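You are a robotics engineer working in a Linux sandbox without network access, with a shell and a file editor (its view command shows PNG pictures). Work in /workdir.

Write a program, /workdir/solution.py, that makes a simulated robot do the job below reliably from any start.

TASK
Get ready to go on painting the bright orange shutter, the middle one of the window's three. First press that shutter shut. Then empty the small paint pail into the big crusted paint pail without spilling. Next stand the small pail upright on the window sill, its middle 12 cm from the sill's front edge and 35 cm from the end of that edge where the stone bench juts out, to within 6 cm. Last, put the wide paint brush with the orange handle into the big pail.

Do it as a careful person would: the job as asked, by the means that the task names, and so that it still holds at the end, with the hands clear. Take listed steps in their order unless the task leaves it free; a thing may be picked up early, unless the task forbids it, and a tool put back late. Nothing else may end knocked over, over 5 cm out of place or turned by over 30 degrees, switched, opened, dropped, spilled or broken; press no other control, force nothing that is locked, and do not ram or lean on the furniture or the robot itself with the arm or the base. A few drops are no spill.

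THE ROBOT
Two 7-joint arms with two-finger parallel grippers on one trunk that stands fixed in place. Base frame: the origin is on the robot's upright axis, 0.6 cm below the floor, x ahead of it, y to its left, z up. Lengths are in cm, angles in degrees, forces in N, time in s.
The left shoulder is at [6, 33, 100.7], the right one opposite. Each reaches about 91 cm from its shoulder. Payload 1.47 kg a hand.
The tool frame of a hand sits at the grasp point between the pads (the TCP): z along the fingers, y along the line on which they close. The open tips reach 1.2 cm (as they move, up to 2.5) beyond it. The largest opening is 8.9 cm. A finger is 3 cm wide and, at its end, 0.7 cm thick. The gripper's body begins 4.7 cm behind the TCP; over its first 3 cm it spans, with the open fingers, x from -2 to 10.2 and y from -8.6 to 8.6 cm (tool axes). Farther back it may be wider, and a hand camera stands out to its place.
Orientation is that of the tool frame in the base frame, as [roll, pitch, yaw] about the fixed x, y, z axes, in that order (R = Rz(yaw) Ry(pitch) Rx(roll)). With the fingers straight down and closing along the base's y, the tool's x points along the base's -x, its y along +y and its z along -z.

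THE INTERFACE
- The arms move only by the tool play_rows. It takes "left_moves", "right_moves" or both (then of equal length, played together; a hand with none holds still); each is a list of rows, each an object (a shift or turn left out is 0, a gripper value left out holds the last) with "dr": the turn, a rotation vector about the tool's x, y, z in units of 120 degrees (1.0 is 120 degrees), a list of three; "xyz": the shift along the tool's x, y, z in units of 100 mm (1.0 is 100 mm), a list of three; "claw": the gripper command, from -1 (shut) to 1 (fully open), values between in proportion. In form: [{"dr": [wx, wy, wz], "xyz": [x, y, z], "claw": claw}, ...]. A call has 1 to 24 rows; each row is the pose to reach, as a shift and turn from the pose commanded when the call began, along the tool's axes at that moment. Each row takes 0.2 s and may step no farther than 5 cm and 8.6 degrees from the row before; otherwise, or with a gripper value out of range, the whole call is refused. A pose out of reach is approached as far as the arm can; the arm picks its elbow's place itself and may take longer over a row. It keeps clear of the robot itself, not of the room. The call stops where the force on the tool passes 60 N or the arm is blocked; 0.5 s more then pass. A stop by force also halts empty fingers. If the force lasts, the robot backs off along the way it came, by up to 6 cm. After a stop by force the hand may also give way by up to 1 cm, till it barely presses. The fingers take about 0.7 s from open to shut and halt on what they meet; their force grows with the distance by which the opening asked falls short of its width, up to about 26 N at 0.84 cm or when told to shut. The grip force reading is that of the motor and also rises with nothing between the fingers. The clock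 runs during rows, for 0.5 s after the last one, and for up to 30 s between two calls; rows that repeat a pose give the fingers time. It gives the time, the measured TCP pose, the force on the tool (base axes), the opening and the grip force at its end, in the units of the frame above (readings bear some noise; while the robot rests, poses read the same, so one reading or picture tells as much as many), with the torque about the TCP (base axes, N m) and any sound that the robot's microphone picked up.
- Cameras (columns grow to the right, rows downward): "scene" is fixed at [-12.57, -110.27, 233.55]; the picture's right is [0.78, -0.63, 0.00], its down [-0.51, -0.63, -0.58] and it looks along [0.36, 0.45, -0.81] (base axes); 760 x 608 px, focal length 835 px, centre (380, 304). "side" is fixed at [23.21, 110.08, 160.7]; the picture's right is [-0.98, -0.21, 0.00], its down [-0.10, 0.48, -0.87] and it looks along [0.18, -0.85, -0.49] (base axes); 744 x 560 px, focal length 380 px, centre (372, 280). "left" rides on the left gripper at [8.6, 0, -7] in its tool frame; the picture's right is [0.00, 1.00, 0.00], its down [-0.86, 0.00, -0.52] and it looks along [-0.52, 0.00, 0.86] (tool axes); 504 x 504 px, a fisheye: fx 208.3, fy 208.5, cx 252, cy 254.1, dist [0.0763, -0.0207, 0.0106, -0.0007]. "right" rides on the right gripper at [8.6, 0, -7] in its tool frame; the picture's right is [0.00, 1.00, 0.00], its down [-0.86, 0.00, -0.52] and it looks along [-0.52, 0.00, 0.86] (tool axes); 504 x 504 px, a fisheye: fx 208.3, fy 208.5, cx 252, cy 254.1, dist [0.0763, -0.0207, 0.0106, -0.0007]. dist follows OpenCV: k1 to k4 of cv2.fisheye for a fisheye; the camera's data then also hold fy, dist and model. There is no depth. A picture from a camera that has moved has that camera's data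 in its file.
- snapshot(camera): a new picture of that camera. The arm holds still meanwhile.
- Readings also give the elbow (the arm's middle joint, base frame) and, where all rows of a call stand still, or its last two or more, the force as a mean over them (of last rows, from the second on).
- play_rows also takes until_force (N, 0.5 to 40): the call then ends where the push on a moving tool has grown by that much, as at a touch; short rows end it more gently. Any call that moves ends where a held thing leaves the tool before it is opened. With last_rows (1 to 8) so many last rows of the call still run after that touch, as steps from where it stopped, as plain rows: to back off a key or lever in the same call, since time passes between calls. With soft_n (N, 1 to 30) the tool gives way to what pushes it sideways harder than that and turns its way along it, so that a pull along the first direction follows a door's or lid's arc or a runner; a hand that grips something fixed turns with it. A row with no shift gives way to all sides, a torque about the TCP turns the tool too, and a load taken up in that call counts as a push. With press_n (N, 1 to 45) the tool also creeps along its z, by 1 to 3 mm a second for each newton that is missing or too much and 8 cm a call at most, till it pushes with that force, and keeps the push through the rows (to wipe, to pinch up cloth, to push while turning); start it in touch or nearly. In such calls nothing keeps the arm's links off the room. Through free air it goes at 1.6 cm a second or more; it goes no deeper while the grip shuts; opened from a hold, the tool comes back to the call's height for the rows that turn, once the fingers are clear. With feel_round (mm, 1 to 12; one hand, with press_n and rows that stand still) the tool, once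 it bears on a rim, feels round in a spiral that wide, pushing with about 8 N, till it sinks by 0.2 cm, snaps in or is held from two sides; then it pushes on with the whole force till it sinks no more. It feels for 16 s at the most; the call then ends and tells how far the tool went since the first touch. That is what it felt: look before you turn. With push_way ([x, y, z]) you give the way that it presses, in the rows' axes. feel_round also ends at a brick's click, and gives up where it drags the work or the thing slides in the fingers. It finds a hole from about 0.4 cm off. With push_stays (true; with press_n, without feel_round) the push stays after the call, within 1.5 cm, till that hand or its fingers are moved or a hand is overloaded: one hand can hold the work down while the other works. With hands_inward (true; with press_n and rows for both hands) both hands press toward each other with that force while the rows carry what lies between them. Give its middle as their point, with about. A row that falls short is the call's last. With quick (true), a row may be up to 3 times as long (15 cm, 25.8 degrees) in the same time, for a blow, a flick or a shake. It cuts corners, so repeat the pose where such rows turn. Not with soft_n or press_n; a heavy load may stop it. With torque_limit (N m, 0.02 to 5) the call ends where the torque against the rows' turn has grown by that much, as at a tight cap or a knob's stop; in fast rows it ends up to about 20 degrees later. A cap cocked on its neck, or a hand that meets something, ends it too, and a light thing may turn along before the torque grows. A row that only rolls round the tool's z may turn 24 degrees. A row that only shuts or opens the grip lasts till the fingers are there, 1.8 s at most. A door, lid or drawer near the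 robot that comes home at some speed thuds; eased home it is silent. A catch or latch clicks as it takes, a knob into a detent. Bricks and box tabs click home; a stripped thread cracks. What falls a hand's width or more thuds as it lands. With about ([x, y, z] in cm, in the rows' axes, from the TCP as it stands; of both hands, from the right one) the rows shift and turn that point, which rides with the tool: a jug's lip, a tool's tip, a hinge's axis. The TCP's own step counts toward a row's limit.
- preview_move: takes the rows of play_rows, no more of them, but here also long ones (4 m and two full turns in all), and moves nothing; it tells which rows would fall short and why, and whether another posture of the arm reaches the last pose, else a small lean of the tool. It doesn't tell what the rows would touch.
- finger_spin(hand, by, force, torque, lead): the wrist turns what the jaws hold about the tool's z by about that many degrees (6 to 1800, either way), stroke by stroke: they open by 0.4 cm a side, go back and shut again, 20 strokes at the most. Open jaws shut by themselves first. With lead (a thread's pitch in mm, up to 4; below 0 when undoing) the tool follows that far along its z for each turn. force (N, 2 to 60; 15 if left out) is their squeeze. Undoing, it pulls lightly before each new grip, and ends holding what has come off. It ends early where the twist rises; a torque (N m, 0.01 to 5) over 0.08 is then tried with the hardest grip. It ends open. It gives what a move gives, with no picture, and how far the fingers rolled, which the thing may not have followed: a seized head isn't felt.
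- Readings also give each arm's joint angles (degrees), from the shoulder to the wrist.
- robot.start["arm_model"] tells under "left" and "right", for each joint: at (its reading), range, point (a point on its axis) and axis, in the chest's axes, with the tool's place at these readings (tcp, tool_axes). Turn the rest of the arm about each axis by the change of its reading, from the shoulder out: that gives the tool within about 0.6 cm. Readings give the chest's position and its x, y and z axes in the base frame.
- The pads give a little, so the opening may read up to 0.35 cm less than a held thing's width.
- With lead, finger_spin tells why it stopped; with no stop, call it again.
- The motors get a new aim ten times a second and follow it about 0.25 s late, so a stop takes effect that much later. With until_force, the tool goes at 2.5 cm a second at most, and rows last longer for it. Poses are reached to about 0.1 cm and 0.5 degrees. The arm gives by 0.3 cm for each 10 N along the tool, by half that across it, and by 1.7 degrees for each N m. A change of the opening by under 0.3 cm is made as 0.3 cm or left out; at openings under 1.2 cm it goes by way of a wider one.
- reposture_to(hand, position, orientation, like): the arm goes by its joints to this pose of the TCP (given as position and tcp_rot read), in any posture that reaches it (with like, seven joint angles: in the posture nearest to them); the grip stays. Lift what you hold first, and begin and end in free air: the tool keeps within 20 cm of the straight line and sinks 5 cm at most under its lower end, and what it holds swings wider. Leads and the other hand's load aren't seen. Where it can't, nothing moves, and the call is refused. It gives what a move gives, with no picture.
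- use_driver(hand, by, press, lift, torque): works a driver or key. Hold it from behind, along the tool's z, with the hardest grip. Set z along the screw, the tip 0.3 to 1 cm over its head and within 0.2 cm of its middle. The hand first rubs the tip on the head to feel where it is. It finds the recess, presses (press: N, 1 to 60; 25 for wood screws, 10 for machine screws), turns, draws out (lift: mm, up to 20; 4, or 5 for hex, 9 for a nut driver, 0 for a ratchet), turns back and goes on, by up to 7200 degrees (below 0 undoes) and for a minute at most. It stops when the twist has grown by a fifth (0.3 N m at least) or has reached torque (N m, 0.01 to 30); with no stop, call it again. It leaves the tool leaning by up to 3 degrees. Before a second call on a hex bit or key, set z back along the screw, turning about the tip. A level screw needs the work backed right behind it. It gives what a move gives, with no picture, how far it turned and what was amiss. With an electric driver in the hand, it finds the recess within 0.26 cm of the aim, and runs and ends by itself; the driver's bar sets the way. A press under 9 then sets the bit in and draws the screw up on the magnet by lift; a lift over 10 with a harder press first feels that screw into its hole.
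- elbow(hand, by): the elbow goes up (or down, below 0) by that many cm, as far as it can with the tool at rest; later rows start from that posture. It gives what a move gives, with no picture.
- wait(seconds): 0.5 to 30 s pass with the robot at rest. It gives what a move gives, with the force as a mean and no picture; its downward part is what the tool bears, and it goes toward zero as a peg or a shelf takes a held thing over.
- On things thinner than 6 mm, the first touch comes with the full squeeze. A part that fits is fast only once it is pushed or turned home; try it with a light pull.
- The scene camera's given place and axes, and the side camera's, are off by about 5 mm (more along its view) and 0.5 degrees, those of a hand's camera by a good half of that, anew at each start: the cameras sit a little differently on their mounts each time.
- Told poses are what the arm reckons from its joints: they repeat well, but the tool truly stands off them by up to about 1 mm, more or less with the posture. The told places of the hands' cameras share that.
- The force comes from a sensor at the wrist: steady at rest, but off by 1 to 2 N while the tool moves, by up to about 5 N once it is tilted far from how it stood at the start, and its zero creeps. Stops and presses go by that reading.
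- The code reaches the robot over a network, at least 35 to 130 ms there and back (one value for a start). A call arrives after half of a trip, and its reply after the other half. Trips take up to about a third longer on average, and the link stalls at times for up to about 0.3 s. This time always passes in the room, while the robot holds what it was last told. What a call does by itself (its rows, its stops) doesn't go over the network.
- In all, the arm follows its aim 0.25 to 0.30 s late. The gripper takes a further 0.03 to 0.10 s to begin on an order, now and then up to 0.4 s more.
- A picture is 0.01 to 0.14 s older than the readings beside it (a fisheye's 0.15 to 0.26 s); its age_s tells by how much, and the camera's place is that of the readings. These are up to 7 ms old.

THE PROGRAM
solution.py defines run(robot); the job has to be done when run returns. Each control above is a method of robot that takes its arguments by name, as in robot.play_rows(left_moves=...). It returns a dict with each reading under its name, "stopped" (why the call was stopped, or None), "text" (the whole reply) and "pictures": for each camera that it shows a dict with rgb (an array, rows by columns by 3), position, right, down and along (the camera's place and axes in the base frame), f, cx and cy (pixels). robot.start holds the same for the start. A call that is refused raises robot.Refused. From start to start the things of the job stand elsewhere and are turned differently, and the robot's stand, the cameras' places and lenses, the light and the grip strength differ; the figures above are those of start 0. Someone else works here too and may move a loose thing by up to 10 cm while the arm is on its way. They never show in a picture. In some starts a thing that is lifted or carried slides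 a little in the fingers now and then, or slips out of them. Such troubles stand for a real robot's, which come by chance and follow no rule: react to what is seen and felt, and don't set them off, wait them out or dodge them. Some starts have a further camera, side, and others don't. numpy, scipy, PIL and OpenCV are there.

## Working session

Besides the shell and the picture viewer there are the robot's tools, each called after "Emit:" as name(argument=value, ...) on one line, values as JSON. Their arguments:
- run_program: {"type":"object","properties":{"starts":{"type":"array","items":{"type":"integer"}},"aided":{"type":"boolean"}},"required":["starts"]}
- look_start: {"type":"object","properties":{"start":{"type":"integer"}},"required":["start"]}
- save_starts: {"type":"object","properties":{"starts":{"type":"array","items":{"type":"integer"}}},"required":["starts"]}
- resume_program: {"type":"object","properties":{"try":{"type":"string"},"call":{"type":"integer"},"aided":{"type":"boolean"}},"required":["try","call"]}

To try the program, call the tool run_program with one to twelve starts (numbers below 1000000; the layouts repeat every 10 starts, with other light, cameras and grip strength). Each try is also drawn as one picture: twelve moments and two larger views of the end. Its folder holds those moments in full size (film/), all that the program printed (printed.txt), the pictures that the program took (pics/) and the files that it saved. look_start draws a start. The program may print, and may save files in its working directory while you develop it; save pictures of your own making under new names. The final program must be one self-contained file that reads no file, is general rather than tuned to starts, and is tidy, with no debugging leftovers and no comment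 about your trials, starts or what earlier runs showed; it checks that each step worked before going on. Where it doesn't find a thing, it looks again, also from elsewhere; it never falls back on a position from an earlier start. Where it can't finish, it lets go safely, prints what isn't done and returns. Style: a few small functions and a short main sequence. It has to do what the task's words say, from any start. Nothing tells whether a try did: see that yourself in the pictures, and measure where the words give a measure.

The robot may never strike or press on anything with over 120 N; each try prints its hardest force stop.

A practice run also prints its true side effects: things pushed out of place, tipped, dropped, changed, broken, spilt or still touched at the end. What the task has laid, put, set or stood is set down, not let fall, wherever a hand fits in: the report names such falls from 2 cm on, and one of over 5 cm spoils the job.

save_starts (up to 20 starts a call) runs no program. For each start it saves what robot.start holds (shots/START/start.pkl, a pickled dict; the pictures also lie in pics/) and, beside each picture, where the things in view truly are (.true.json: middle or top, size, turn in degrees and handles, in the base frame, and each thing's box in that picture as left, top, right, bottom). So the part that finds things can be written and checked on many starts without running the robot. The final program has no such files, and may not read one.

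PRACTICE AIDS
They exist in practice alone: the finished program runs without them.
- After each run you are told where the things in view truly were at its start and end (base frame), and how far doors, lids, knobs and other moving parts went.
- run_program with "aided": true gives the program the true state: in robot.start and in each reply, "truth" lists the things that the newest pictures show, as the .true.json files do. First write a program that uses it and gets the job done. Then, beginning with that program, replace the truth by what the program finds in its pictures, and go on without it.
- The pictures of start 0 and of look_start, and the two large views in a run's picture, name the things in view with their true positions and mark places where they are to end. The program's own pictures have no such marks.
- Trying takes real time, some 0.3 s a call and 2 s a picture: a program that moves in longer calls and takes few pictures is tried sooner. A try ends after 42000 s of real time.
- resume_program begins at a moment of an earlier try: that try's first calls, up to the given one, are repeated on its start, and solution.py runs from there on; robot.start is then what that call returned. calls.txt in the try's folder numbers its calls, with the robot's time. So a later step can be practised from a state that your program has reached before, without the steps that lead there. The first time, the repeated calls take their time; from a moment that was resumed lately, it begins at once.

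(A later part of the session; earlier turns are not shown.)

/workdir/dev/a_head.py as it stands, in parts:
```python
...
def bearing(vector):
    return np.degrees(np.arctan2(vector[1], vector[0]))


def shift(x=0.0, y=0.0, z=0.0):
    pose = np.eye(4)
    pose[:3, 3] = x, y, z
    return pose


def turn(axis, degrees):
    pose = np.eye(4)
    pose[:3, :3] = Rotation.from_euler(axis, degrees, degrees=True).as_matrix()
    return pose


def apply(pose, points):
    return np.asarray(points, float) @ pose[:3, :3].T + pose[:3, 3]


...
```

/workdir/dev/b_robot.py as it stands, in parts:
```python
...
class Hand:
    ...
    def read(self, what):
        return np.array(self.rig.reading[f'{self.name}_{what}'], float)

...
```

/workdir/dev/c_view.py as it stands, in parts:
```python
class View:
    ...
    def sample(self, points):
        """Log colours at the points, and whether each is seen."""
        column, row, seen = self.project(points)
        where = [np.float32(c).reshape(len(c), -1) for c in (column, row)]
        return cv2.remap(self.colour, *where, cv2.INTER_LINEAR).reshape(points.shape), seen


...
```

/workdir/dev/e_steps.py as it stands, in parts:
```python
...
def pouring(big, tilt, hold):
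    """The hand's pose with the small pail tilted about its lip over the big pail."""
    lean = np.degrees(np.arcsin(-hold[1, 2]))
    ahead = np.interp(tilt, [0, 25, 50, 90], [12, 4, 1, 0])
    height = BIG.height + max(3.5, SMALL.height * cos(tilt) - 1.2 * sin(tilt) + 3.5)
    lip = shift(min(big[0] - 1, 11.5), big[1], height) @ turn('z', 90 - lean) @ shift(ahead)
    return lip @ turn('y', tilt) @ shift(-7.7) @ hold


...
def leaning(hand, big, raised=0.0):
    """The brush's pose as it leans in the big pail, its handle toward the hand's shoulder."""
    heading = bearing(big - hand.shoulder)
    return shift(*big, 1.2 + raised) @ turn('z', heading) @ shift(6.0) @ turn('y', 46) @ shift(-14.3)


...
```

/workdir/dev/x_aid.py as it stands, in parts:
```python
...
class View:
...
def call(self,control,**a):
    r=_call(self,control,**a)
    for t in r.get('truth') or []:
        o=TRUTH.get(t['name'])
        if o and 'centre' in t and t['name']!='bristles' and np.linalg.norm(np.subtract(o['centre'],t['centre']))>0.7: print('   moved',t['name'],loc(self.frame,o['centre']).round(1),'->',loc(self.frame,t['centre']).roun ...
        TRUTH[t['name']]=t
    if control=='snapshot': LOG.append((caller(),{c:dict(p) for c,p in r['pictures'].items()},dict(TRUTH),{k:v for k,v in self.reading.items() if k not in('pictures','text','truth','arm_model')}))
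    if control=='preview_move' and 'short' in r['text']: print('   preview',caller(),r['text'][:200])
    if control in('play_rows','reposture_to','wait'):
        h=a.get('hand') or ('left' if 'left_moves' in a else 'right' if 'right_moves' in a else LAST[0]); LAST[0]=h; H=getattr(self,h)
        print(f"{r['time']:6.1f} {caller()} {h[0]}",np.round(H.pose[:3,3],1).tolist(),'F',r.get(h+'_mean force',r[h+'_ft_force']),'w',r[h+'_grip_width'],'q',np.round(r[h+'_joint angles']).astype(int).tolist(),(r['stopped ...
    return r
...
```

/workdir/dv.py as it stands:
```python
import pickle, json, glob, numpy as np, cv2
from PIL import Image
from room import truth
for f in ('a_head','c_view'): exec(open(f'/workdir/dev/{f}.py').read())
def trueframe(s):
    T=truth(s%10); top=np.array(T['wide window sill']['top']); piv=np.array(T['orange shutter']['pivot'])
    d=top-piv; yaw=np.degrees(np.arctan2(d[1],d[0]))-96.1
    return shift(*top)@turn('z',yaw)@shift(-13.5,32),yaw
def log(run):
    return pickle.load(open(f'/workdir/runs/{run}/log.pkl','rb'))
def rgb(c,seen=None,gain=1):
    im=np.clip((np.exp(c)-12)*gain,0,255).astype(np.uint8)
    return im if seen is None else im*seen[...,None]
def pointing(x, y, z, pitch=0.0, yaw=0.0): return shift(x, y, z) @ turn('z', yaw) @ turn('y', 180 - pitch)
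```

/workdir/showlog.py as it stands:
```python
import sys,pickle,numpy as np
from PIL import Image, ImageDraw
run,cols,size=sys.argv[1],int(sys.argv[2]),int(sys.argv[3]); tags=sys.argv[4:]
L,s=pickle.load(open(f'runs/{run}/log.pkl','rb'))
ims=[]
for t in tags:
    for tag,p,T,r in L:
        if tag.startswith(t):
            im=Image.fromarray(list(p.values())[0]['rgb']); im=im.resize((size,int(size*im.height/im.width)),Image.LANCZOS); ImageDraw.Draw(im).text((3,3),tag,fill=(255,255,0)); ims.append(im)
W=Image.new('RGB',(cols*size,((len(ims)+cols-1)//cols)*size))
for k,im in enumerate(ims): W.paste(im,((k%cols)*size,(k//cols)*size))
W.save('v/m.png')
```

Emit:
run_program(starts=[4,1], aided=true)

```text
start 4: the program ran to its end; ended at 137 s after 82 calls; force stops 0; side effects: none; picture: runs/007_start4/film.png
truly, at the start (base frame, cm): orange shutter middle [46.6, -55.3, 128.3], turned to 13.0 degrees (shut 0.0, open 100.0); small paint pail middle [45.3, 45.1, 77.3], turned 93.0 degrees; crusted paint pail middle [41.4, 9.2, 79.1], turned 30.0 degrees; wide window sill top [47.4, 58.4, 71.0], turned -96.0 degrees; wide paint brush middle [28.9, -48.0, 71.9], turned 22.0 degrees; dull red shutter middle [55.3, -13.7, 128.1], turned to 0.0 degrees (shut 0.0, open 100.0)
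truly, at the end (base frame, cm): orange shutter middle [50.7, -55.6, 128.3], turned to -0.0 degrees (shut 0.0, open 100.0); small paint pail middle [46.0, 55.8, 77.3], turned 92.0 degrees; crusted paint pail middle [41.4, 9.2, 79.1], turned 30.0 degrees; wide window sill top [47.4, 58.4, 71.0], turned -96.0 degrees; wide paint brush middle [39.4, 6.9, 80.7], turned 49.0 degrees; dull red shutter foot bolt middle [54.3, 2.0, 76.8], slid to 2.5 (shut 2.5, open 0.0); water spray bottle trigger middle [58.2, 80.4, 89.1], turned to -0.0 degrees (shut 0.0, open 20.0); water spray bottle middle [55.2, 79.7, 82.3], turned -166.0 degrees; dull red shutter middle [55.3, -13.7, 128.1], turned to 0.0 degrees (shut 0.0, open 100.0)
truly, parts that move: orange shutter turns from 0 (shut) to 100 (open) degrees: 13 at the start, -0 to 13 on the way, -0 at the end; dull red shutter turns from 0 (shut) to 100 (open) degrees: 0 at the start, 0 to 0 on the way, 0 at the end; brown shutter foot bolt slides from 25 (shut) to 0 (open) mm: 0 at the start, 0 to 0 on the way, 0 at the end; orange shutter foot bolt slides from 25 (shut) to 0 (open) mm: 0 at the start, 0 to 0 on the way, 0 at the end; bristles turns from 0 (shut) to 28 (open) degrees: 0.2 at the start, -1.9 to 0.3 on the way, -1.9 at the end; water spray bottle trigger turns from 0 (shut) to 20 (open) degrees: -0 at the start, -0 to -0 on the way, -0 at the end; dull red shutter foot bolt slides from 25 (shut) to 0 (open) mm: 25 at the start, 25 to 25 on the way, 25 at the end
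er chip [  22.4 -150.1    0.3] -> [  20.7 -152.3    0.2] 0 -36.0
   moved plaster chip [  20.7 -152.3    0.2] -> [   3.3 -120.7    0.2] 0 -96.0
   moved plaster chip [   3.3 -120.7    0.2] -> [  20.5 -154.     0.2] 0 36.0
   moved plaster chip [  20.5 -154.     0.2] -> [  16.  -121.3    0.6] 0 4.0
   moved plaster chip [  15.9 -121.5    0.3] -> [  22.7 -125.6    0.2] 0 -16.0
 113.5 put_brush/take_brush/load r [6.4, -139.8, 6.9] F [0.72, 0.03, -1.62] w 1.96 q [-30, -11, -25, 170, 77, 35, -147]  
   moved wide paint brush [   6.5 -139.7    4.7] -> [   8.7 -139.4   30.5] 46 22.0
   moved plaster chip [  22.7 -125.6    0.2] -> [  22.5 -150.     0.7] 0 54.0
   moved plaster chip [  22.5 -150.     0.7] -> [  14.6 -154.4    0.2] 0 -56.0
   moved plaster chip [  14.6 -154.4    0.2] -> [  22.4 -150.1    0.3] 0 -16.0
   moved plaster chip [  22.4 -150.1    0.3] -> [  20.7 -152.3    0.2] 0 -36.0
   moved plaster chip [  20.7 -152.3    0.2] -> [  16.  -121.3    0.6] 0 4.0
   moved plaster chip [  15.9 -121.5    0.3] -> [  22.7 -125.6    0.2] 0 -16.0
 115.5 put_brush r [9.9, -138.8, 32.2] F [0.2, -0.1, -0.9] w 1.96 q [-53, -35, 21, 135, 7, 82, -59]  
   moved wide paint brush [   8.7 -139.4   30.5] -> [ 10.8 -84.2  31.1] 46 50.0
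   moved plaster chip [  22.7 -125.6    0.2] -> [  20.8 -109.5    0.2] 0 34.0
 118.9 put_brush r [11.6, -83.1, 32.8] F [0.2, 0.0, -1.0] w 1.96 q [-77, -35, 104, 83, 32, 93, -21]  
 119.8 put_brush r [11.8, -83.1, 32.6] F [0.0, 0.2, -0.8] w 1.96 q [-77, -35, 105, 83, 32, 93, -22]  
   moved wide paint brush [ 11.  -84.3  31. ] -> [ 10.9 -84.4  21.5] 46 50.0
 125.2 put_brush/meets r [11.7, -83.3, 23.1] F [0.0, 0.1, -0.8] w 1.96 q [-75, -39, 107, 96, 36, 80, -24]  
   moved wide paint brush [ 10.9 -84.4  21.5] -> [ 11.  -84.4  12. ] 46 50.0
 130.7 put_brush/meets r [11.8, -83.2, 13.6] F [0.0, 0.0, -0.3] w 1.96 q [-77, -46, 114, 102, 43, 70, -28]  
 131.5 put_brush/meets r [11.8, -83.1, 13.2] F [0.1, 0.1, -0.4] w 1.96 q [-77, -46, 114, 102, 44, 70, -28]  
   moved wide paint brush [ 11.  -84.3  11.5] -> [ 11.1 -84.1   9.7] 36 49.0
 132.7 put_brush/grip r [11.8, -83.1, 13.2] F [-0.01, 0.13, 0.04] w 4.16 q [-77, -46, 114, 102, 44, 70, -28]  
 134.4 put_brush r [12.7, -81.8, 19.0] F [0.0, 0.2, 0.0] w 4.16 q [-79, -44, 111, 94, 40, 78, -25]  
 135.8 put_brush r [12.8, -81.8, 32.0] F [-0.1, 0.2, -0.2] w 4.16 q [-82, -39, 107, 78, 34, 95, -21]  
 137.2 put_brush/grip r [12.8, -81.8, 32.0] F [0.03, 0.13, -0.04] w 8.84 q [-82, -39, 107, 78, 34, 95, -21]

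start 1: the program ran to its end; ended at 153 s after 81 calls; force stops 0; side effects: none; picture: runs/007_start1/film.png
truly, at the start (base frame, cm): orange shutter middle [82.2, -65.8, 130.2], turned to 13.0 degrees (shut 0.0, open 100.0); small paint pail middle [66.7, 41.8, 79.3], turned 65.0 degrees; crusted paint pail middle [68.9, 6.2, 81.0], turned -79.0 degrees; wide window sill top [65.8, 46.8, 73.0], turned -88.0 degrees; wide paint brush middle [63.6, -61.3, 73.8], turned 30.0 degrees
truly, at the end (base frame, cm): orange shutter middle [86.4, -65.5, 130.2], turned to -0.0 degrees (shut 0.0, open 100.0); small paint pail middle [65.2, 44.2, 79.3], turned 61.0 degrees; crusted paint pail middle [68.9, 6.2, 81.0], turned -79.0 degrees; wide window sill top [65.8, 46.8, 73.0], turned -88.0 degrees; wide paint brush middle [66.3, 4.7, 82.4], turned 31.0 degrees; bristles middle [74.6, 9.7, 75.3], turned to -1.8 degrees (shut 0.0, open 28.0); dull red shutter foot bolt middle [81.2, -7.9, 78.8], slid to 2.5 (shut 2.5, open 0.0); water spray bottle trigger middle [73.2, 70.1, 91.0], turned to -0.0 degrees (shut 0.0, open 20.0); water spray bottle middle [70.4, 69.0, 84.2], turned -158.0 degrees; dull red shutter middle [84.6, -23.3, 130.1], turned to 0.0 degrees (shut 0.0, open 100.0)
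truly, parts that move: orange shutter turns from 0 (shut) to 100 (open) degrees: 13 at the start, -0 to 13 on the way, -0 at the end; orange shutter foot bolt slides from 25 (shut) to 0 (open) mm: 0 at the start, 0 to 0 on the way, 0 at the end; bristles turns from 0 (shut) to 28 (open) degrees: 0.2 at the start, -5.7 to 0.3 on the way, -1.8 at the end; brown shutter foot bolt slides from 25 (shut) to 0 (open) mm: 0 at the start, 0 to 0 on the way, 0 at the end; dull red shutter turns from 0 (shut) to 100 (open) degrees: 0 at the start, 0 to 0 on the way, 0 at the end; water spray bottle trigger turns from 0 (shut) to 20 (open) degrees: -0 at the start, -0 to -0 on the way, -0 at the end; dull red shutter foot bolt slides from 25 (shut) to 0 (open) mm: 25 at the start, 25 to 25 on the way, 25 at the end
ved plaster chip [  20.8 -152.4    0.2] -> [  22.4 -150.2    0.3] 0 -8.0
   moved plaster chip [  22.4 -150.2    0.3] -> [ 3.400e+00 -1.207e+02  1.000e-01] 0 -88.0
   moved plaster chip [ 3.400e+00 -1.207e+02  1.000e-01] -> [ 2.05e+01 -1.54e+02  1.00e-01] 0 45.0
   moved plaster chip [ 2.05e+01 -1.54e+02  1.00e-01] -> [  16.1 -121.4    0.5] 0 12.0
   moved plaster chip [  15.9 -121.6    0.2] -> [ 2.020e+01 -1.568e+02  1.000e-01] 0 62.0
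   moved plaster chip [ 2.020e+01 -1.568e+02  1.000e-01] -> [ 1.760e+01 -1.599e+02  1.000e-01] 0 11.0
 127.1 put_brush/take_brush/load r [5.5, -140.4, 6.6] F [0.63, 0.45, -0.22] w 2.44 q [-62, 45, 24, 101, 72, 45, -134]  
   moved wide paint brush [   6.6 -139.9    4.8] -> [   8.6 -139.6   30.6] 45 31.0
   moved plaster chip [ 1.760e+01 -1.599e+02  1.000e-01] -> [  14.6 -154.5    0.2] 0 -48.0
   moved plaster chip [  14.6 -154.5    0.2] -> [  22.5 -150.1    0.6] 0 62.0
   moved plaster chip [  22.4 -150.2    0.3] -> [  20.8 -152.4    0.2] 0 -28.0
   moved plaster chip [  20.8 -152.4    0.2] -> [ 2.05e+01 -1.54e+02  1.00e-01] 0 45.0
   moved plaster chip [ 2.05e+01 -1.54e+02  1.00e-01] -> [  16.1 -121.4    0.5] 0 12.0
 129.4 put_brush r [8.8, -139.3, 32.7] F [0.3, -0.3, -0.4] w 2.44 q [-32, 32, 4, 62, 12, 78, -60]  
   moved wide paint brush [   8.6 -139.6   30.6] -> [ 11.7 -74.5  30.9] 53 33.0
 133.5 put_brush r [12.1, -74.2, 33.3] F [0.5, -0.5, -0.4] w 2.44 q [24, 40, 16, 50, -12, 75, 4]  
 134.5 put_brush r [12.3, -74.1, 33.1] F [0.4, -0.4, -0.4] w 2.44 q [24, 41, 16, 49, -12, 75, 4]  
   moved wide paint brush [ 11.9 -74.4  30.8] -> [ 11.9 -74.5  21.3] 53 32.0
 140.8 put_brush/meets r [12.3, -74.1, 23.7] F [0.3, -0.3, -0.7] w 2.44 q [22, 39, 16, 68, -12, 59, 6]  
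   moved wide paint brush [ 11.9 -74.5  21.3] -> [ 12.  -74.4  11.6] 50 32.0
 146.3 put_brush/meets r [12.3, -74.1, 14.0] F [0.4, -0.4, 0.1] w 2.44 q [21, 43, 15, 78, -14, 45, 7]  
 147.2 put_brush/meets r [12.3, -74.1, 13.7] F [0.2, -0.3, 0.3] w 2.44 q [22, 44, 14, 77, -14, 45, 8]  
   moved wide paint brush [ 12.1 -74.3  11.2] -> [ 12.1 -74.1   9.4] 37 31.0
 148.5 put_brush/grip r [12.3, -74.1, 13.7] F [0.33, -0.38, 0.13] w 4.23 q [22, 44, 14, 77, -14, 45, 8]  
 150.2 put_brush r [11.7, -74.4, 19.7] F [0.1, -0.3, -0.3] w 4.23 q [21, 38, 15, 76, -12, 52, 7]  
 151.7 put_brush r [11.6, -74.4, 32.7] F [0.4, -0.4, -0.2] w 4.23 q [24, 38, 16, 54, -11, 73, 5]  
 153.2 put_brush/grip r [11.7, -74.4, 32.7] F [0.28, -0.32, -0.01] w 8.88 q [24, 38, 16, 54, -11, 73, 5]
```

```bash
cd /workdir && sed -i "s/t\['name'\]!='bristles'/('pail' in t['name'] or 'brush' in t['name'])/" dev/x_aid.py && grep -v plaster runs/007_start4/printed.txt | cut -c1-220; python3 showlog.py 007_start4 5 320 ''
```

```text
   1.4  l [30.7, 48.1, 120.0] F [0.1, -0.2, -0.8] w 8.88 q [79, -78, -23, 110, -50, 129, -146]  
   3.8  l [30.9, 18.0, 120.0] F [0.3, 0.2, -0.4] w 8.88 q [91, -47, -23, 114, -32, 105, -115]  
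   4.9 unfold_arms r [2.7, -124.5, 52.0] F [0.2, -0.1, -0.1] w 8.88 q [61, -49, -21, 104, -19, 121, -143]  
   7.9 unfold_arms l [-0.1, -59.0, 45.0] F [-0.2, 0.1, 0.3] w 8.88 q [0, -48, 0, 126, 0, 93, 0]  
  11.1 unfold_arms r [-1.2, -150.7, 44.9] F [0.2, 0.2, -0.3] w 8.88 q [-57, -42, -12, 123, 11, 90, -65]  
  12.6 shut_shutter/seek_shutter r [0.0, -157.4, 36.1] F [0.5, 0.1, -0.8] w 8.88 q [-55, -41, -27, 143, 25, 63, -81]  
  14.2 shut_shutter/seek_shutter r [-0.0, -145.3, 35.9] F [0.4, 0.1, -0.5] w 8.88 q [-63, -68, -15, 158, 25, 71, -69]  
  15.9 shut_shutter r [13.0, -141.2, 38.2] F [0.5, 0.1, -0.7] w 0.0 q [-38, -70, -6, 171, 66, 32, -80]  
   moved orange shutter [  25.  -145.1   57.3] -> [  29.1 -145.    57.3] None None
   moved orange shutter foot bolt [  18.7 -130.3    8.3] -> [  26.3 -129.2    8.3] None None
  22.2 shut_shutter/meets r [25.8, -141.3, 38.0] F [-3.4, 1.7, 0.2] w 0.0 q [-25, -33, 0, 149, 105, 18, -112] stopped in row 15 (right hand): the force on the tool changed by as much as was asked; the 
  23.8 shut_shutter r [12.9, -141.2, 37.9] F [0.6, 0.2, -0.7] w 8.88 q [-36, -70, -6, 172, 65, 31, -80]  
  25.4 shut_shutter/seek_shutter r [0.0, -145.2, 36.1] F [0.5, 0.1, -0.7] w 8.88 q [-61, -69, -16, 158, 23, 71, -67]  
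  27.4 empty_pail/take_pail/seek_small_pail l [4.9, -45.4, 30.0] F [-0.1, 0.1, -0.3] w 8.88 q [-1, -41, -21, 147, -9, 59, -22]  
  30.0 empty_pail/take_pail/seek_big_pail r [2.8, -111.5, 38.0] F [1.0, 0.0, -0.3] w 8.88 q [-34, -84, 15, 156, 54, 94, -69]  
  32.4 empty_pail/take_pail l [10.4, -54.8, 19.6] F [-0.7, 0.5, -0.2] w 4.64 q [4, -20, -2, 150, -20, 47, -6]  
  33.6 empty_pail/take_pail/load l [10.4, -54.8, 19.6] F [-0.58, 0.37, -0.21] w 4.64 q [4, -20, -2, 150, -20, 47, -6]  
  39.1 empty_pail/take_pail/meets l [11.0, -52.4, 9.8] F [-0.6, 0.4, 0.0] w 4.64 q [-2, -4, -3, 153, -31, 27, 1]  
  40.5 empty_pail/take_pail/grip l [11.0, -52.4, 9.8] F [-1.16, 0.73, 0.57] w 1.08 q [-2, -4, -4, 153, -30, 27, 0]  
   moved small paint pail [ 13.1 -45.5   6.3] -> [ 13.  -45.4   9.4] 1 92.0
  42.3 empty_pail/take_pail l [11.0, -52.3, 12.7] F [-1.2, 0.3, -8.0] w 1.08 q [-1, -9, -3, 153, -27, 33, -2]  
  43.5 empty_pail/take_pail/load l [10.9, -52.3, 12.7] F [-1.02, 0.6, -8.02] w 1.08 q [-1, -9, -3, 153, -28, 33, -1]  
   moved small paint pail [ 12.9 -45.3   9.4] -> [ 13.  -45.3  26.1] 2 92.0
  46.1 empty_pail l [11.0, -52.3, 29.4] F [-0.7, 0.0, -8.0] w 1.08 q [3, -26, -3, 138, -18, 63, -13]  
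   moved small paint pail [ 13.  -45.3  26.1] -> [ 11.5 -77.1  25.8] 1 107.0
  51.6 empty_pail l [11.5, -84.3, 29.4] F [-0.7, 0.5, -7.7] w 1.16 q [15, -3, 28, 113, -11, 79, 40]  
  52.4 empty_pail l [11.4, -84.4, 29.4] F [-1.0, 0.2, -7.8] w 1.16 q [16, -2, 29, 112, -11, 79, 41]  
   moved small paint pail [ 11.5 -77.2  25.8] -> [ 11.5 -87.   27.9] 24 110.0
  57.1 empty_pail l [11.5, -92.2, 34.2] F [-0.5, -0.4, -7.7] w 1.16 q [15, -6, 26, 111, 11, 70, 32]  
  58.0 empty_pail l [11.5, -92.1, 34.2] F [0.2, -0.6, -7.4] w 1.16 q [15, -7, 25, 111, 12, 69, 30]  
   moved small paint pail [ 11.5 -87.1  27.8] -> [ 11.5 -90.3  28.4] 54 121.0
  63.4 empty_pail l [11.4, -91.5, 36.4] F [0.6, -2.4, -6.9] w 1.16 q [16, -16, 13, 126, 46, 62, 3]  
   moved small paint pail [ 11.5 -90.3  28.4] -> [ 11.7 -88.3  26.5] 84 161.0
  68.9 empty_pail l [11.6, -85.4, 34.1] F [1.6, -1.5, 0.1] w 1.16 q [15, -15, -4, 140, 75, 75, -32]  
   moved small paint pail [ 11.7 -88.3  26.5] -> [ 11.6 -84.2  29. ] 115 -143.0
  74.3 empty_pail l [11.5, -77.8, 34.1] F [1.8, -1.4, 1.5] w 1.12 q [7, 3, -18, 141, 83, 109, -54]  
   moved small paint pail [ 11.6 -84.2  29. ] -> [ 11.6 -83.3  29.3] 119 -139.0
  75.7 empty_pail l [11.5, -76.5, 33.8] F [1.7, -1.3, 1.6] w 1.12 q [6, 8, -18, 140, 84, 114, -56]  
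  79.3 empty_pail/load l [11.5, -76.5, 33.8] F [1.89, -1.47, 1.74] w 1.12 q [6, 8, -18, 140, 84, 114, -56]  
   moved small paint pail [ 11.6 -83.3  29.3] -> [ 11.5 -77.   26.2] 3 108.0
  84.8 empty_pail l [11.5, -84.4, 29.4] F [-0.4, 0.9, -0.5] w 1.12 q [16, -2, 28, 112, -11, 79, 41]  
  85.9 empty_pail/load l [11.5, -84.4, 29.4] F [-0.55, 0.44, -1.01] w 1.12 q [16, -2, 28, 112, -11, 79, 41]  
   moved small paint pail [ 11.5 -77.   26.2] -> [ 12.2 -34.7   9.7] 4 93.0
  90.1 stand_pail l [10.1, -41.8, 12.9] F [-0.6, 0.2, -1.5] w 1.12 q [-6, -5, -15, 149, -28, 28, -18]  
   moved small paint pail [ 12.2 -34.7   9.7] -> [ 12.3 -34.7   6.7] 3 92.0
  92.7 stand_pail/meets l [10.2, -42.0, 9.8] F [-0.4, 0.7, 0.6] w 1.12 q [-6, 0, -15, 150, -30, 22, -16] stopped in row 10 (left hand): the force on the tool changed by as much as was asked; the  
  94.1 stand_pail/grip l [10.2, -42.0, 9.8] F [-0.23, 0.77, 0.13] w 4.6 q [-6, 0, -15, 150, -30, 22, -16]  
  95.9 stand_pail l [9.5, -44.4, 19.6] F [-0.6, 0.4, 0.1] w 4.6 q [-3, -18, -12, 148, -24, 42, -20]  
  97.4 stand_pail/seek_small_pail l [4.0, -35.0, 29.9] F [0.4, 0.5, -0.2] w 4.6 q [-6, -29, -31, 137, -5, 57, -40]  
 100.1 put_brush/take_brush/seek_brush r [4.9, -145.3, 28.0] F [0.5, 0.2, -0.8] w 8.88 q [-66, -53, 7, 158, 27, 63, -64]  
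 101.9 put_brush/take_brush r [6.4, -139.8, 10.9] F [0.5, 0.0, -1.0] w 5.48 q [-37, -25, -20, 174, 59, 36, -128]  
 103.1 put_brush/take_brush/load r [6.5, -139.9, 11.0] F [0.79, -0.04, -0.54] w 5.48 q [-37, -26, -20, 174, 59, 36, -128]  
 106.2 put_brush/take_brush/meets r [6.4, -139.8, 4.9] F [0.8, 0.0, -0.6] w 5.48 q [-29, -4, -25, 168, 84, 37, -156]  
 108.8 put_brush/take_brush/meets r [6.4, -139.8, 2.8] F [0.5, 0.0, -0.1] w 5.48 q [-28, 4, -25, 166, 92, 40, -163] stopped in row 10 (right hand): the force on the tool changed by as much as was asked; the 
 109.6 put_brush/take_brush r [6.4, -139.8, 2.8] F [0.8, -0.1, -0.8] w 5.48 q [-28, 4, -25, 166, 92, 40, -163]  
 111.0 put_brush/take_brush/grip r [6.4, -139.9, 3.0] F [0.95, -1.12, 2.12] w 1.96 q [-28, 3, -25, 166, 91, 40, -163]  
   moved wide paint brush [   6.6 -139.8    0.9] -> [   6.5 -139.7    4.7] 0 22.0
 112.3 put_brush/take_brush r [6.4, -139.8, 6.9] F [0.8, 0.0, -1.7] w 1.96 q [-30, -11, -25, 170, 77, 35, -147]  
 113.5 put_brush/take_brush/load r [6.4, -139.8, 6.9] F [0.72, 0.03, -1.62] w 1.96 q [-30, -11, -25, 170, 77, 35, -147]  
   moved wide paint brush [   6.5 -139.7    4.7] -> [   8.7 -139.4   30.5] 46 22.0
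 115.5 put_brush r [9.9, -138.8, 32.2] F [0.2, -0.1, -0.9] w 1.96 q [-53, -35, 21, 135, 7, 82, -59]  
   moved wide paint brush [   8.7 -139.4   30.5] -> [ 10.8 -84.2  31.1] 46 50.0
 118.9 put_brush r [11.6, -83.1, 32.8] F [0.2, 0.0, -1.0] w 1.96 q [-77, -35, 104, 83, 32, 93, -21]  
 119.8 put_brush r [11.8, -83.1, 32.6] F [0.0, 0.2, -0.8] w 1.96 q [-77, -35, 105, 83, 32, 93, -22]  
   moved wide paint brush [ 11.  -84.3  31. ] -> [ 10.9 -84.4  21.5] 46 50.0
 125.2 put_brush/meets r [11.7, -83.3, 23.1] F [0.0, 0.1, -0.8] w 1.96 q [-75, -39, 107, 96, 36, 80, -24]  
   moved wide paint brush [ 10.9 -84.4  21.5] -> [ 11.  -84.4  12. ] 46 50.0
 130.7 put_brush/meets r [11.8, -83.2, 13.6] F [0.0, 0.0, -0.3] w 1.96 q [-77, -46, 114, 102, 43, 70, -28]  
 131.5 put_brush/meets r [11.8, -83.1, 13.2] F [0.1, 0.1, -0.4] w 1.96 q [-77, -46, 114, 102, 44, 70, -28]  
   moved wide paint brush [ 11.  -84.3  11.5] -> [ 11.1 -84.1   9.7] 36 49.0
 132.7 put_brush/grip r [11.8, -83.1, 13.2] F [-0.01, 0.13, 0.04] w 4.16 q [-77, -46, 114, 102, 44, 70, -28]  
 134.4 put_brush r [12.7, -81.8, 19.0] F [0.0, 0.2, 0.0] w 4.16 q [-79, -44, 111, 94, 40, 78, -25]  
 135.8 put_brush r [12.8, -81.8, 32.0] F [-0.1, 0.2, -0.2] w 4.16 q [-82, -39, 107, 78, 34, 95, -21]  
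 137.2 put_brush/grip r [12.8, -81.8, 32.0] F [0.03, 0.13, -0.04] w 8.84 q [-82, -39, 107, 78, 34, 95, -21]  
```

View /workdir/v/m.png

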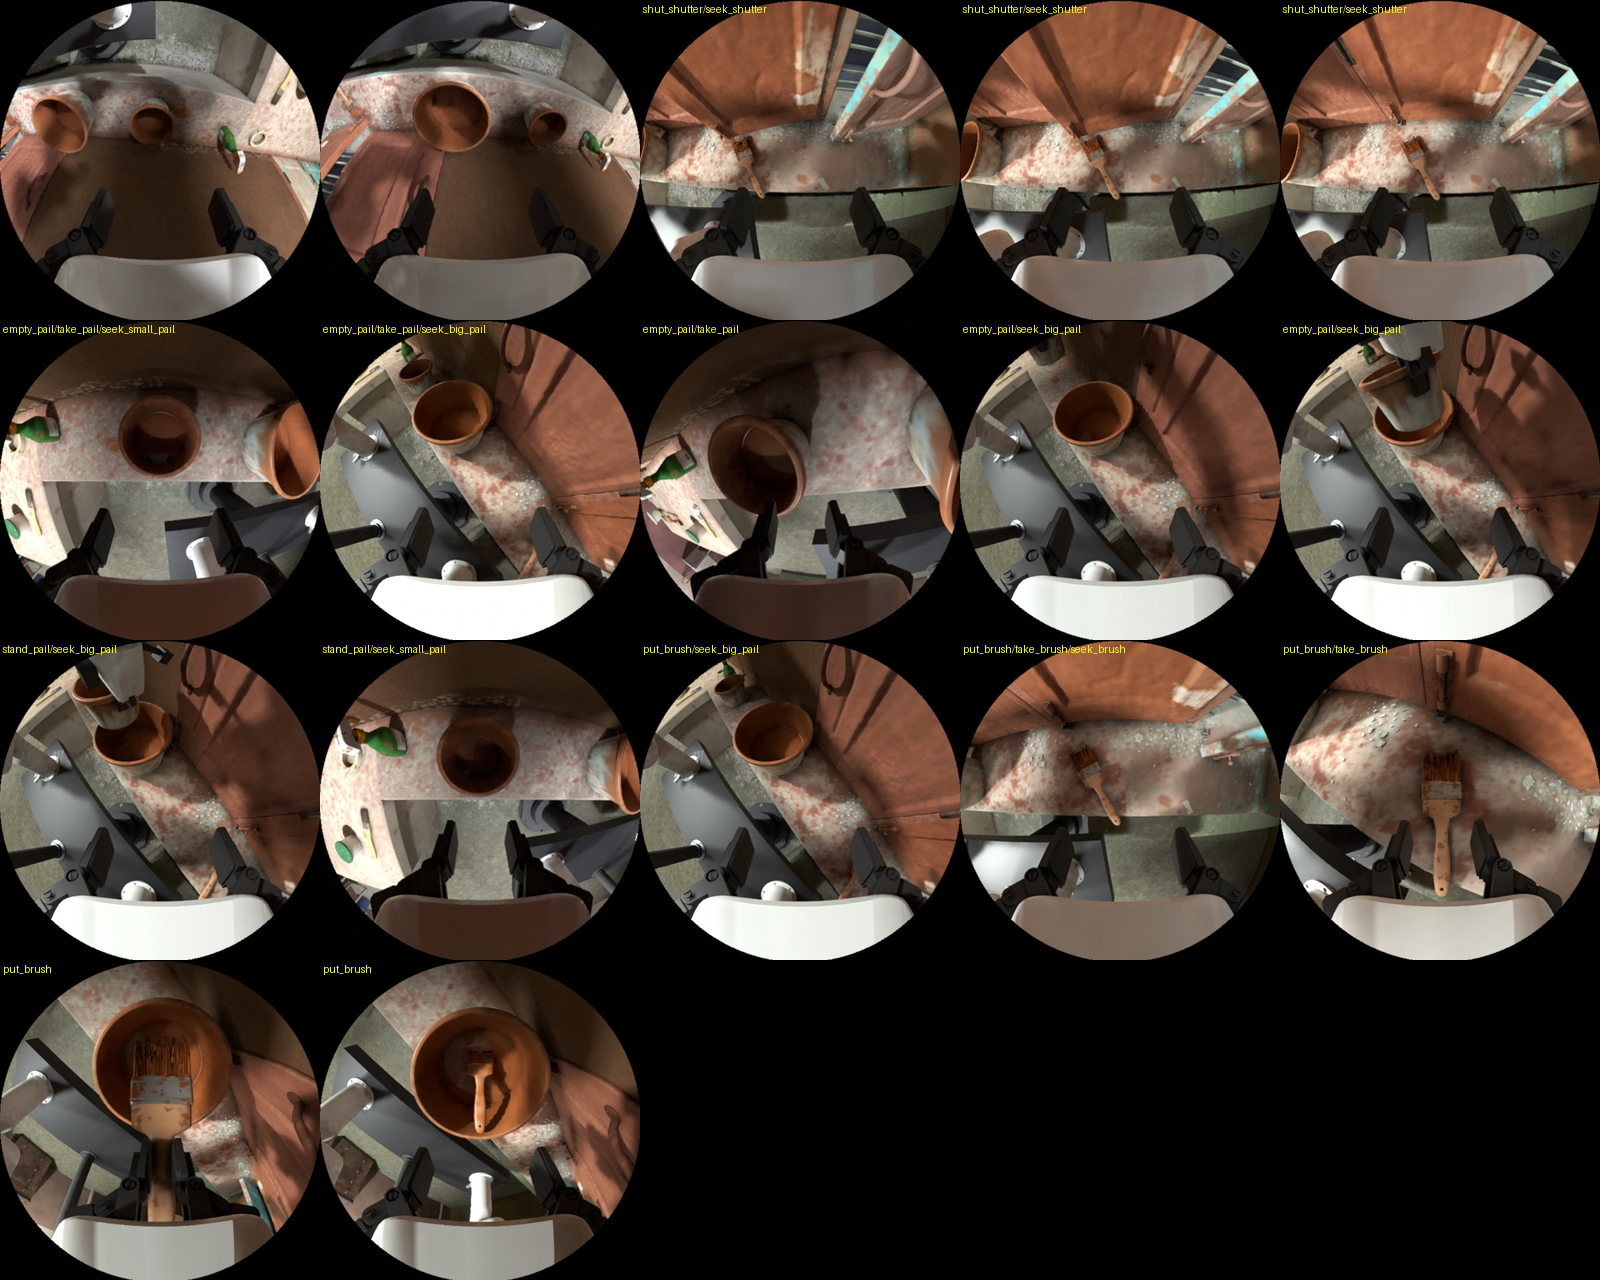

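View /workdir/runs/007_start4/film.png

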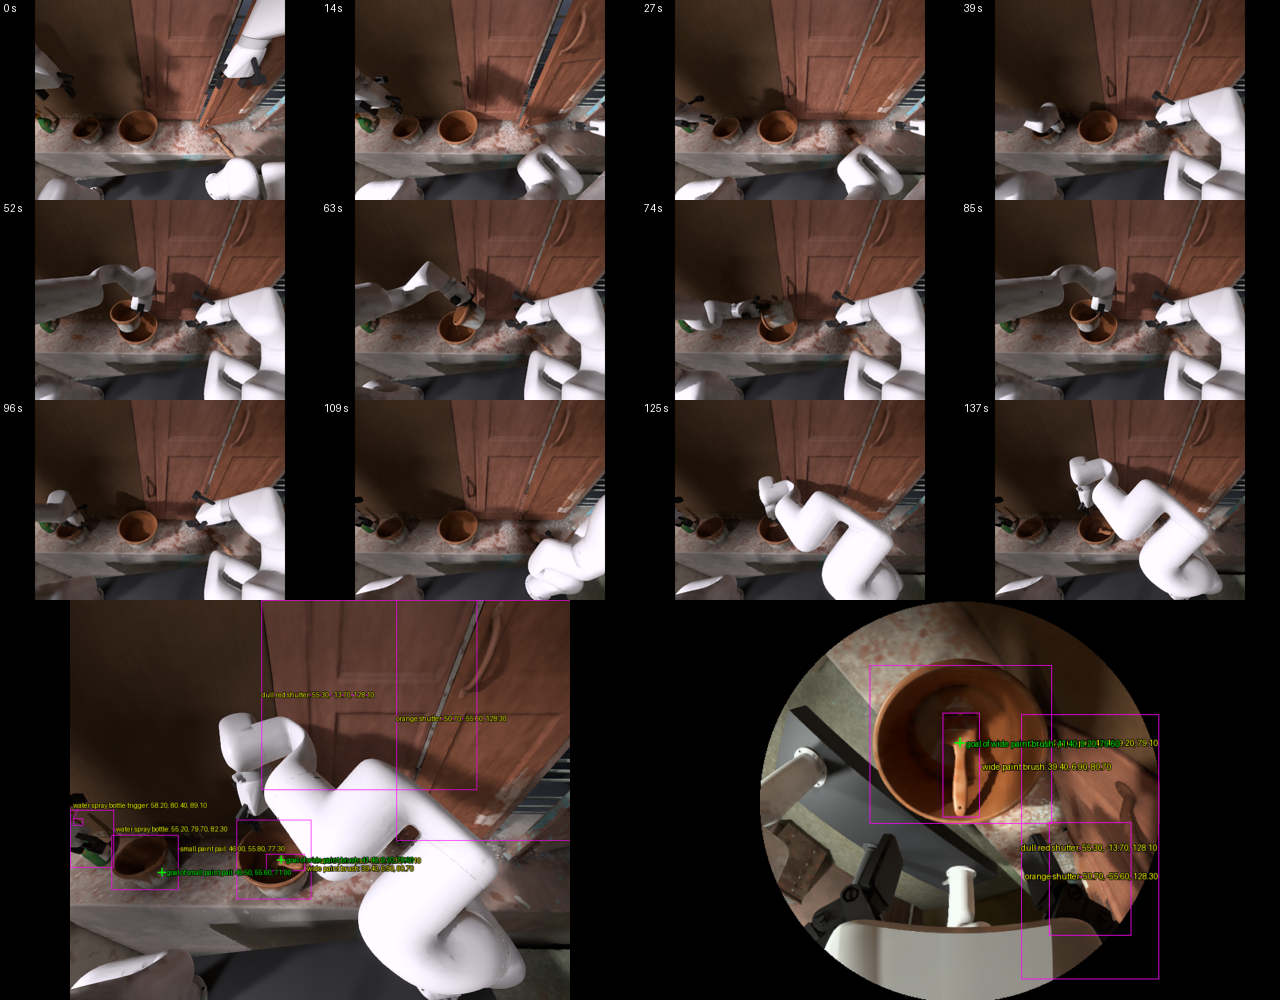

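```bash
cd /workdir && cat dev/a_head.py dev/b_robot.py dev/e_steps.py dev/x_aid.py > solution.py && python3 -c "
from dv import *
F,_=trueframe(4); L,s=log('007_start4'); T=L[-1][2]
for n,t in T.items():
    if 'chip' in n: continue
    print(n,{k:(apply(np.linalg.inv(F),v).round(1).tolist() if k in('centre','handles','pivot','top') else v) for k,v in t.items() if k not in('name','box')})
v=View(list(L[6][1].values())[0],F); v2=View(list(L[1][1].values())[0],F); v3=View(list(L[-1][1].values())[0],F)
ims=[]
for x in (27,24,22):
  row=[]
  for vv in (v,v2,v3):
    z,y=np.meshgrid(np.arange(50,0,-.15),np.arange(-65,-115,-.15),indexing='ij'); P=np.stack([0*y+x,y,z],-1)
    row.append(rgb(*vv.sample(P),1.5))
  ims.append(np.hstack(row))
Image.fromarray(np.vstack(ims)).save('v/m.png')
"
```

```text
orange shutter {'centre': [29.1, -145.0, 57.3], 'handles': [[24.3, -129.8, 67.5]], 'moves': 'turns', 'axis': [0.0, 0.0, 1.0], 'pivot': [27.5, -163.3, 48.0], 'now': -0.0, 'shut_open': [0.0, 100.0]}
small paint pail {'centre': [12.4, -34.7, 6.3], 'size': [16.7, 16.7, 12.5], 'yaw': 92.0, 'tilt': 0, 'foot_top_z': [71.0, 83.6]}
crusted paint pail {'centre': [12.8, -81.6, 8.1], 'size': [25.7, 25.7, 16.0], 'yaw': 30.0, 'tilt': 0, 'foot_top_z': [71.0, 87.1]}
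wide window sill {'top': [13.5, -32.0, 0.0], 'size': [52.0, 23.0], 'yaw': -96.0}
wide paint brush {'centre': [11.1, -84.1, 9.7], 'size': [19.8, 6.2, 1.7], 'yaw': 49.0, 'tilt': 36, 'foot_top_z': [74.1, 87.3]}
dull red shutter {'centre': [29.1, -102.8, 57.1], 'handles': [[24.3, -88.5, 35.0]], 'moves': 'turns', 'axis': [0.0, 0.0, 1.0], 'pivot': [27.5, -125.3, 48.0], 'now': 0.0, 'shut_open': [0.0, 100.0]}
brown shutter foot bolt {'centre': [17.6, -172.8, 8.3], 'handles': [[15.9, -173.2, 9.2]], 'moves': 'slides', 'axis': [0.0, 0.0, -1.0], 'now': 0.0, 'shut_open': [2.5, 0.0]}
wood sliver {'centre': [2.8, -165.7, 0.2], 'size': [4.9, 2.0, 0.3], 'yaw': -153.0, 'tilt': 0, 'foot_top_z': [71.0, 71.3]}
orange shutter foot bolt {'centre': [26.3, -129.2, 8.3], 'handles': [[24.6, -129.2, 9.2]], 'moves': 'slides', 'axis': [0.0, 0.0, -1.0], 'now': 0.0, 'shut_open': [2.5, 0.0]}
bristles {'centre': [16.7, -76.0, 2.6], 'moves': 'turns', 'axis': [-0.77, 0.64, -0.02], 'pivot': [15.6, -77.5, 3.9], 'now': -1.9, 'shut_open': [0.0, 28.0]}
water spray bottle trigger {'centre': [21.9, -9.0, 18.1], 'handles': [[22.5, -8.7, 17.5]], 'moves': 'turns', 'axis': [-0.24, 0.97, 0.0], 'pivot': [21.5, -9.1, 20.3], 'now': -0.0, 'shut_open': [0.0, 20.0]}
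water spray bottle {'centre': [19.0, -10.0, 11.3], 'size': [9.9, 5.2, 22.5], 'yaw': -166.0, 'tilt': 0, 'foot_top_z': [71.0, 93.5]}
dull red shutter foot bolt {'centre': [26.4, -87.3, 5.8], 'handles': [[24.7, -87.3, 6.7]], 'moves': 'slides', 'axis': [0.0, 0.0, -1.0], 'now': 2.5, 'shut_open': [2.5, 0.0]}
```

View /workdir/v/m.png

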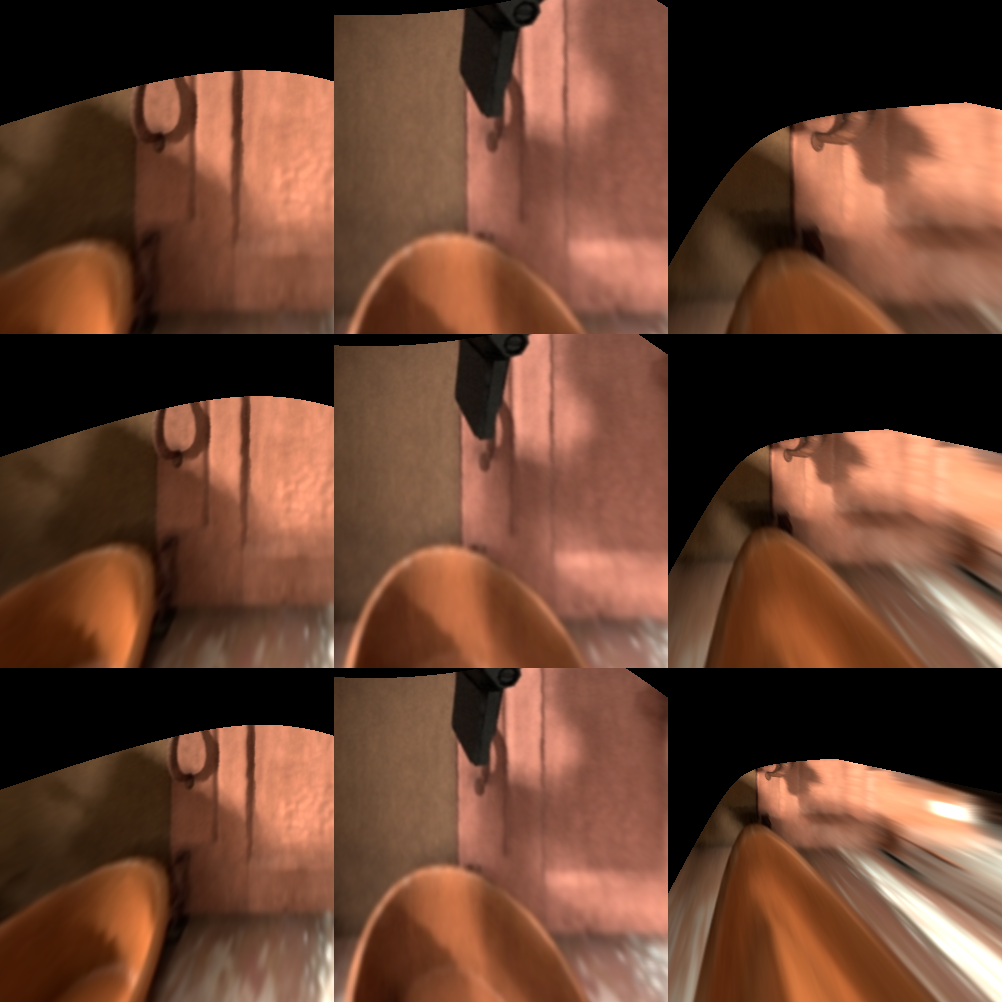

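```bash
cd /workdir && python3 - <<'E'
p='dev/e_steps.py'; s=open(p).read()
s=s.replace("lip = shift(min(big[0] - 1, 11.5), big[1], height) @ turn('z', 90 - lean) @ shift(ahead)","lip = shift(min(big[0] - 1.5, 11), big[1], height) @ turn('z', 90 - max(lean, 6)) @ shift(ahead)")
s=s.replace("    heading = bearing(big - hand.shoulder)\n","    heading = 50\n")
open(p,'w').write(s)
E
cat dev/a_head.py dev/b_robot.py dev/e_steps.py dev/x_aid.py > solution.py
```

```text
(no output)
```

```bash
cd /workdir && cat >> dev/x_aid.py <<'E'
import builtins
_out=[]
def print(*a): _out.append(' '.join(str(x) for x in a))
_run=run
def run(robot):
    try: _run(robot)
    except Trouble as t: builtins.print('TROUBLE',t); builtins.print('\n'.join(_out[-4:]))
    finally: open('trace.txt','w').write('\n'.join(_out))
E
cat dev/a_head.py dev/b_robot.py dev/e_steps.py dev/x_aid.py > solution.py
```

```text
(no output)
```

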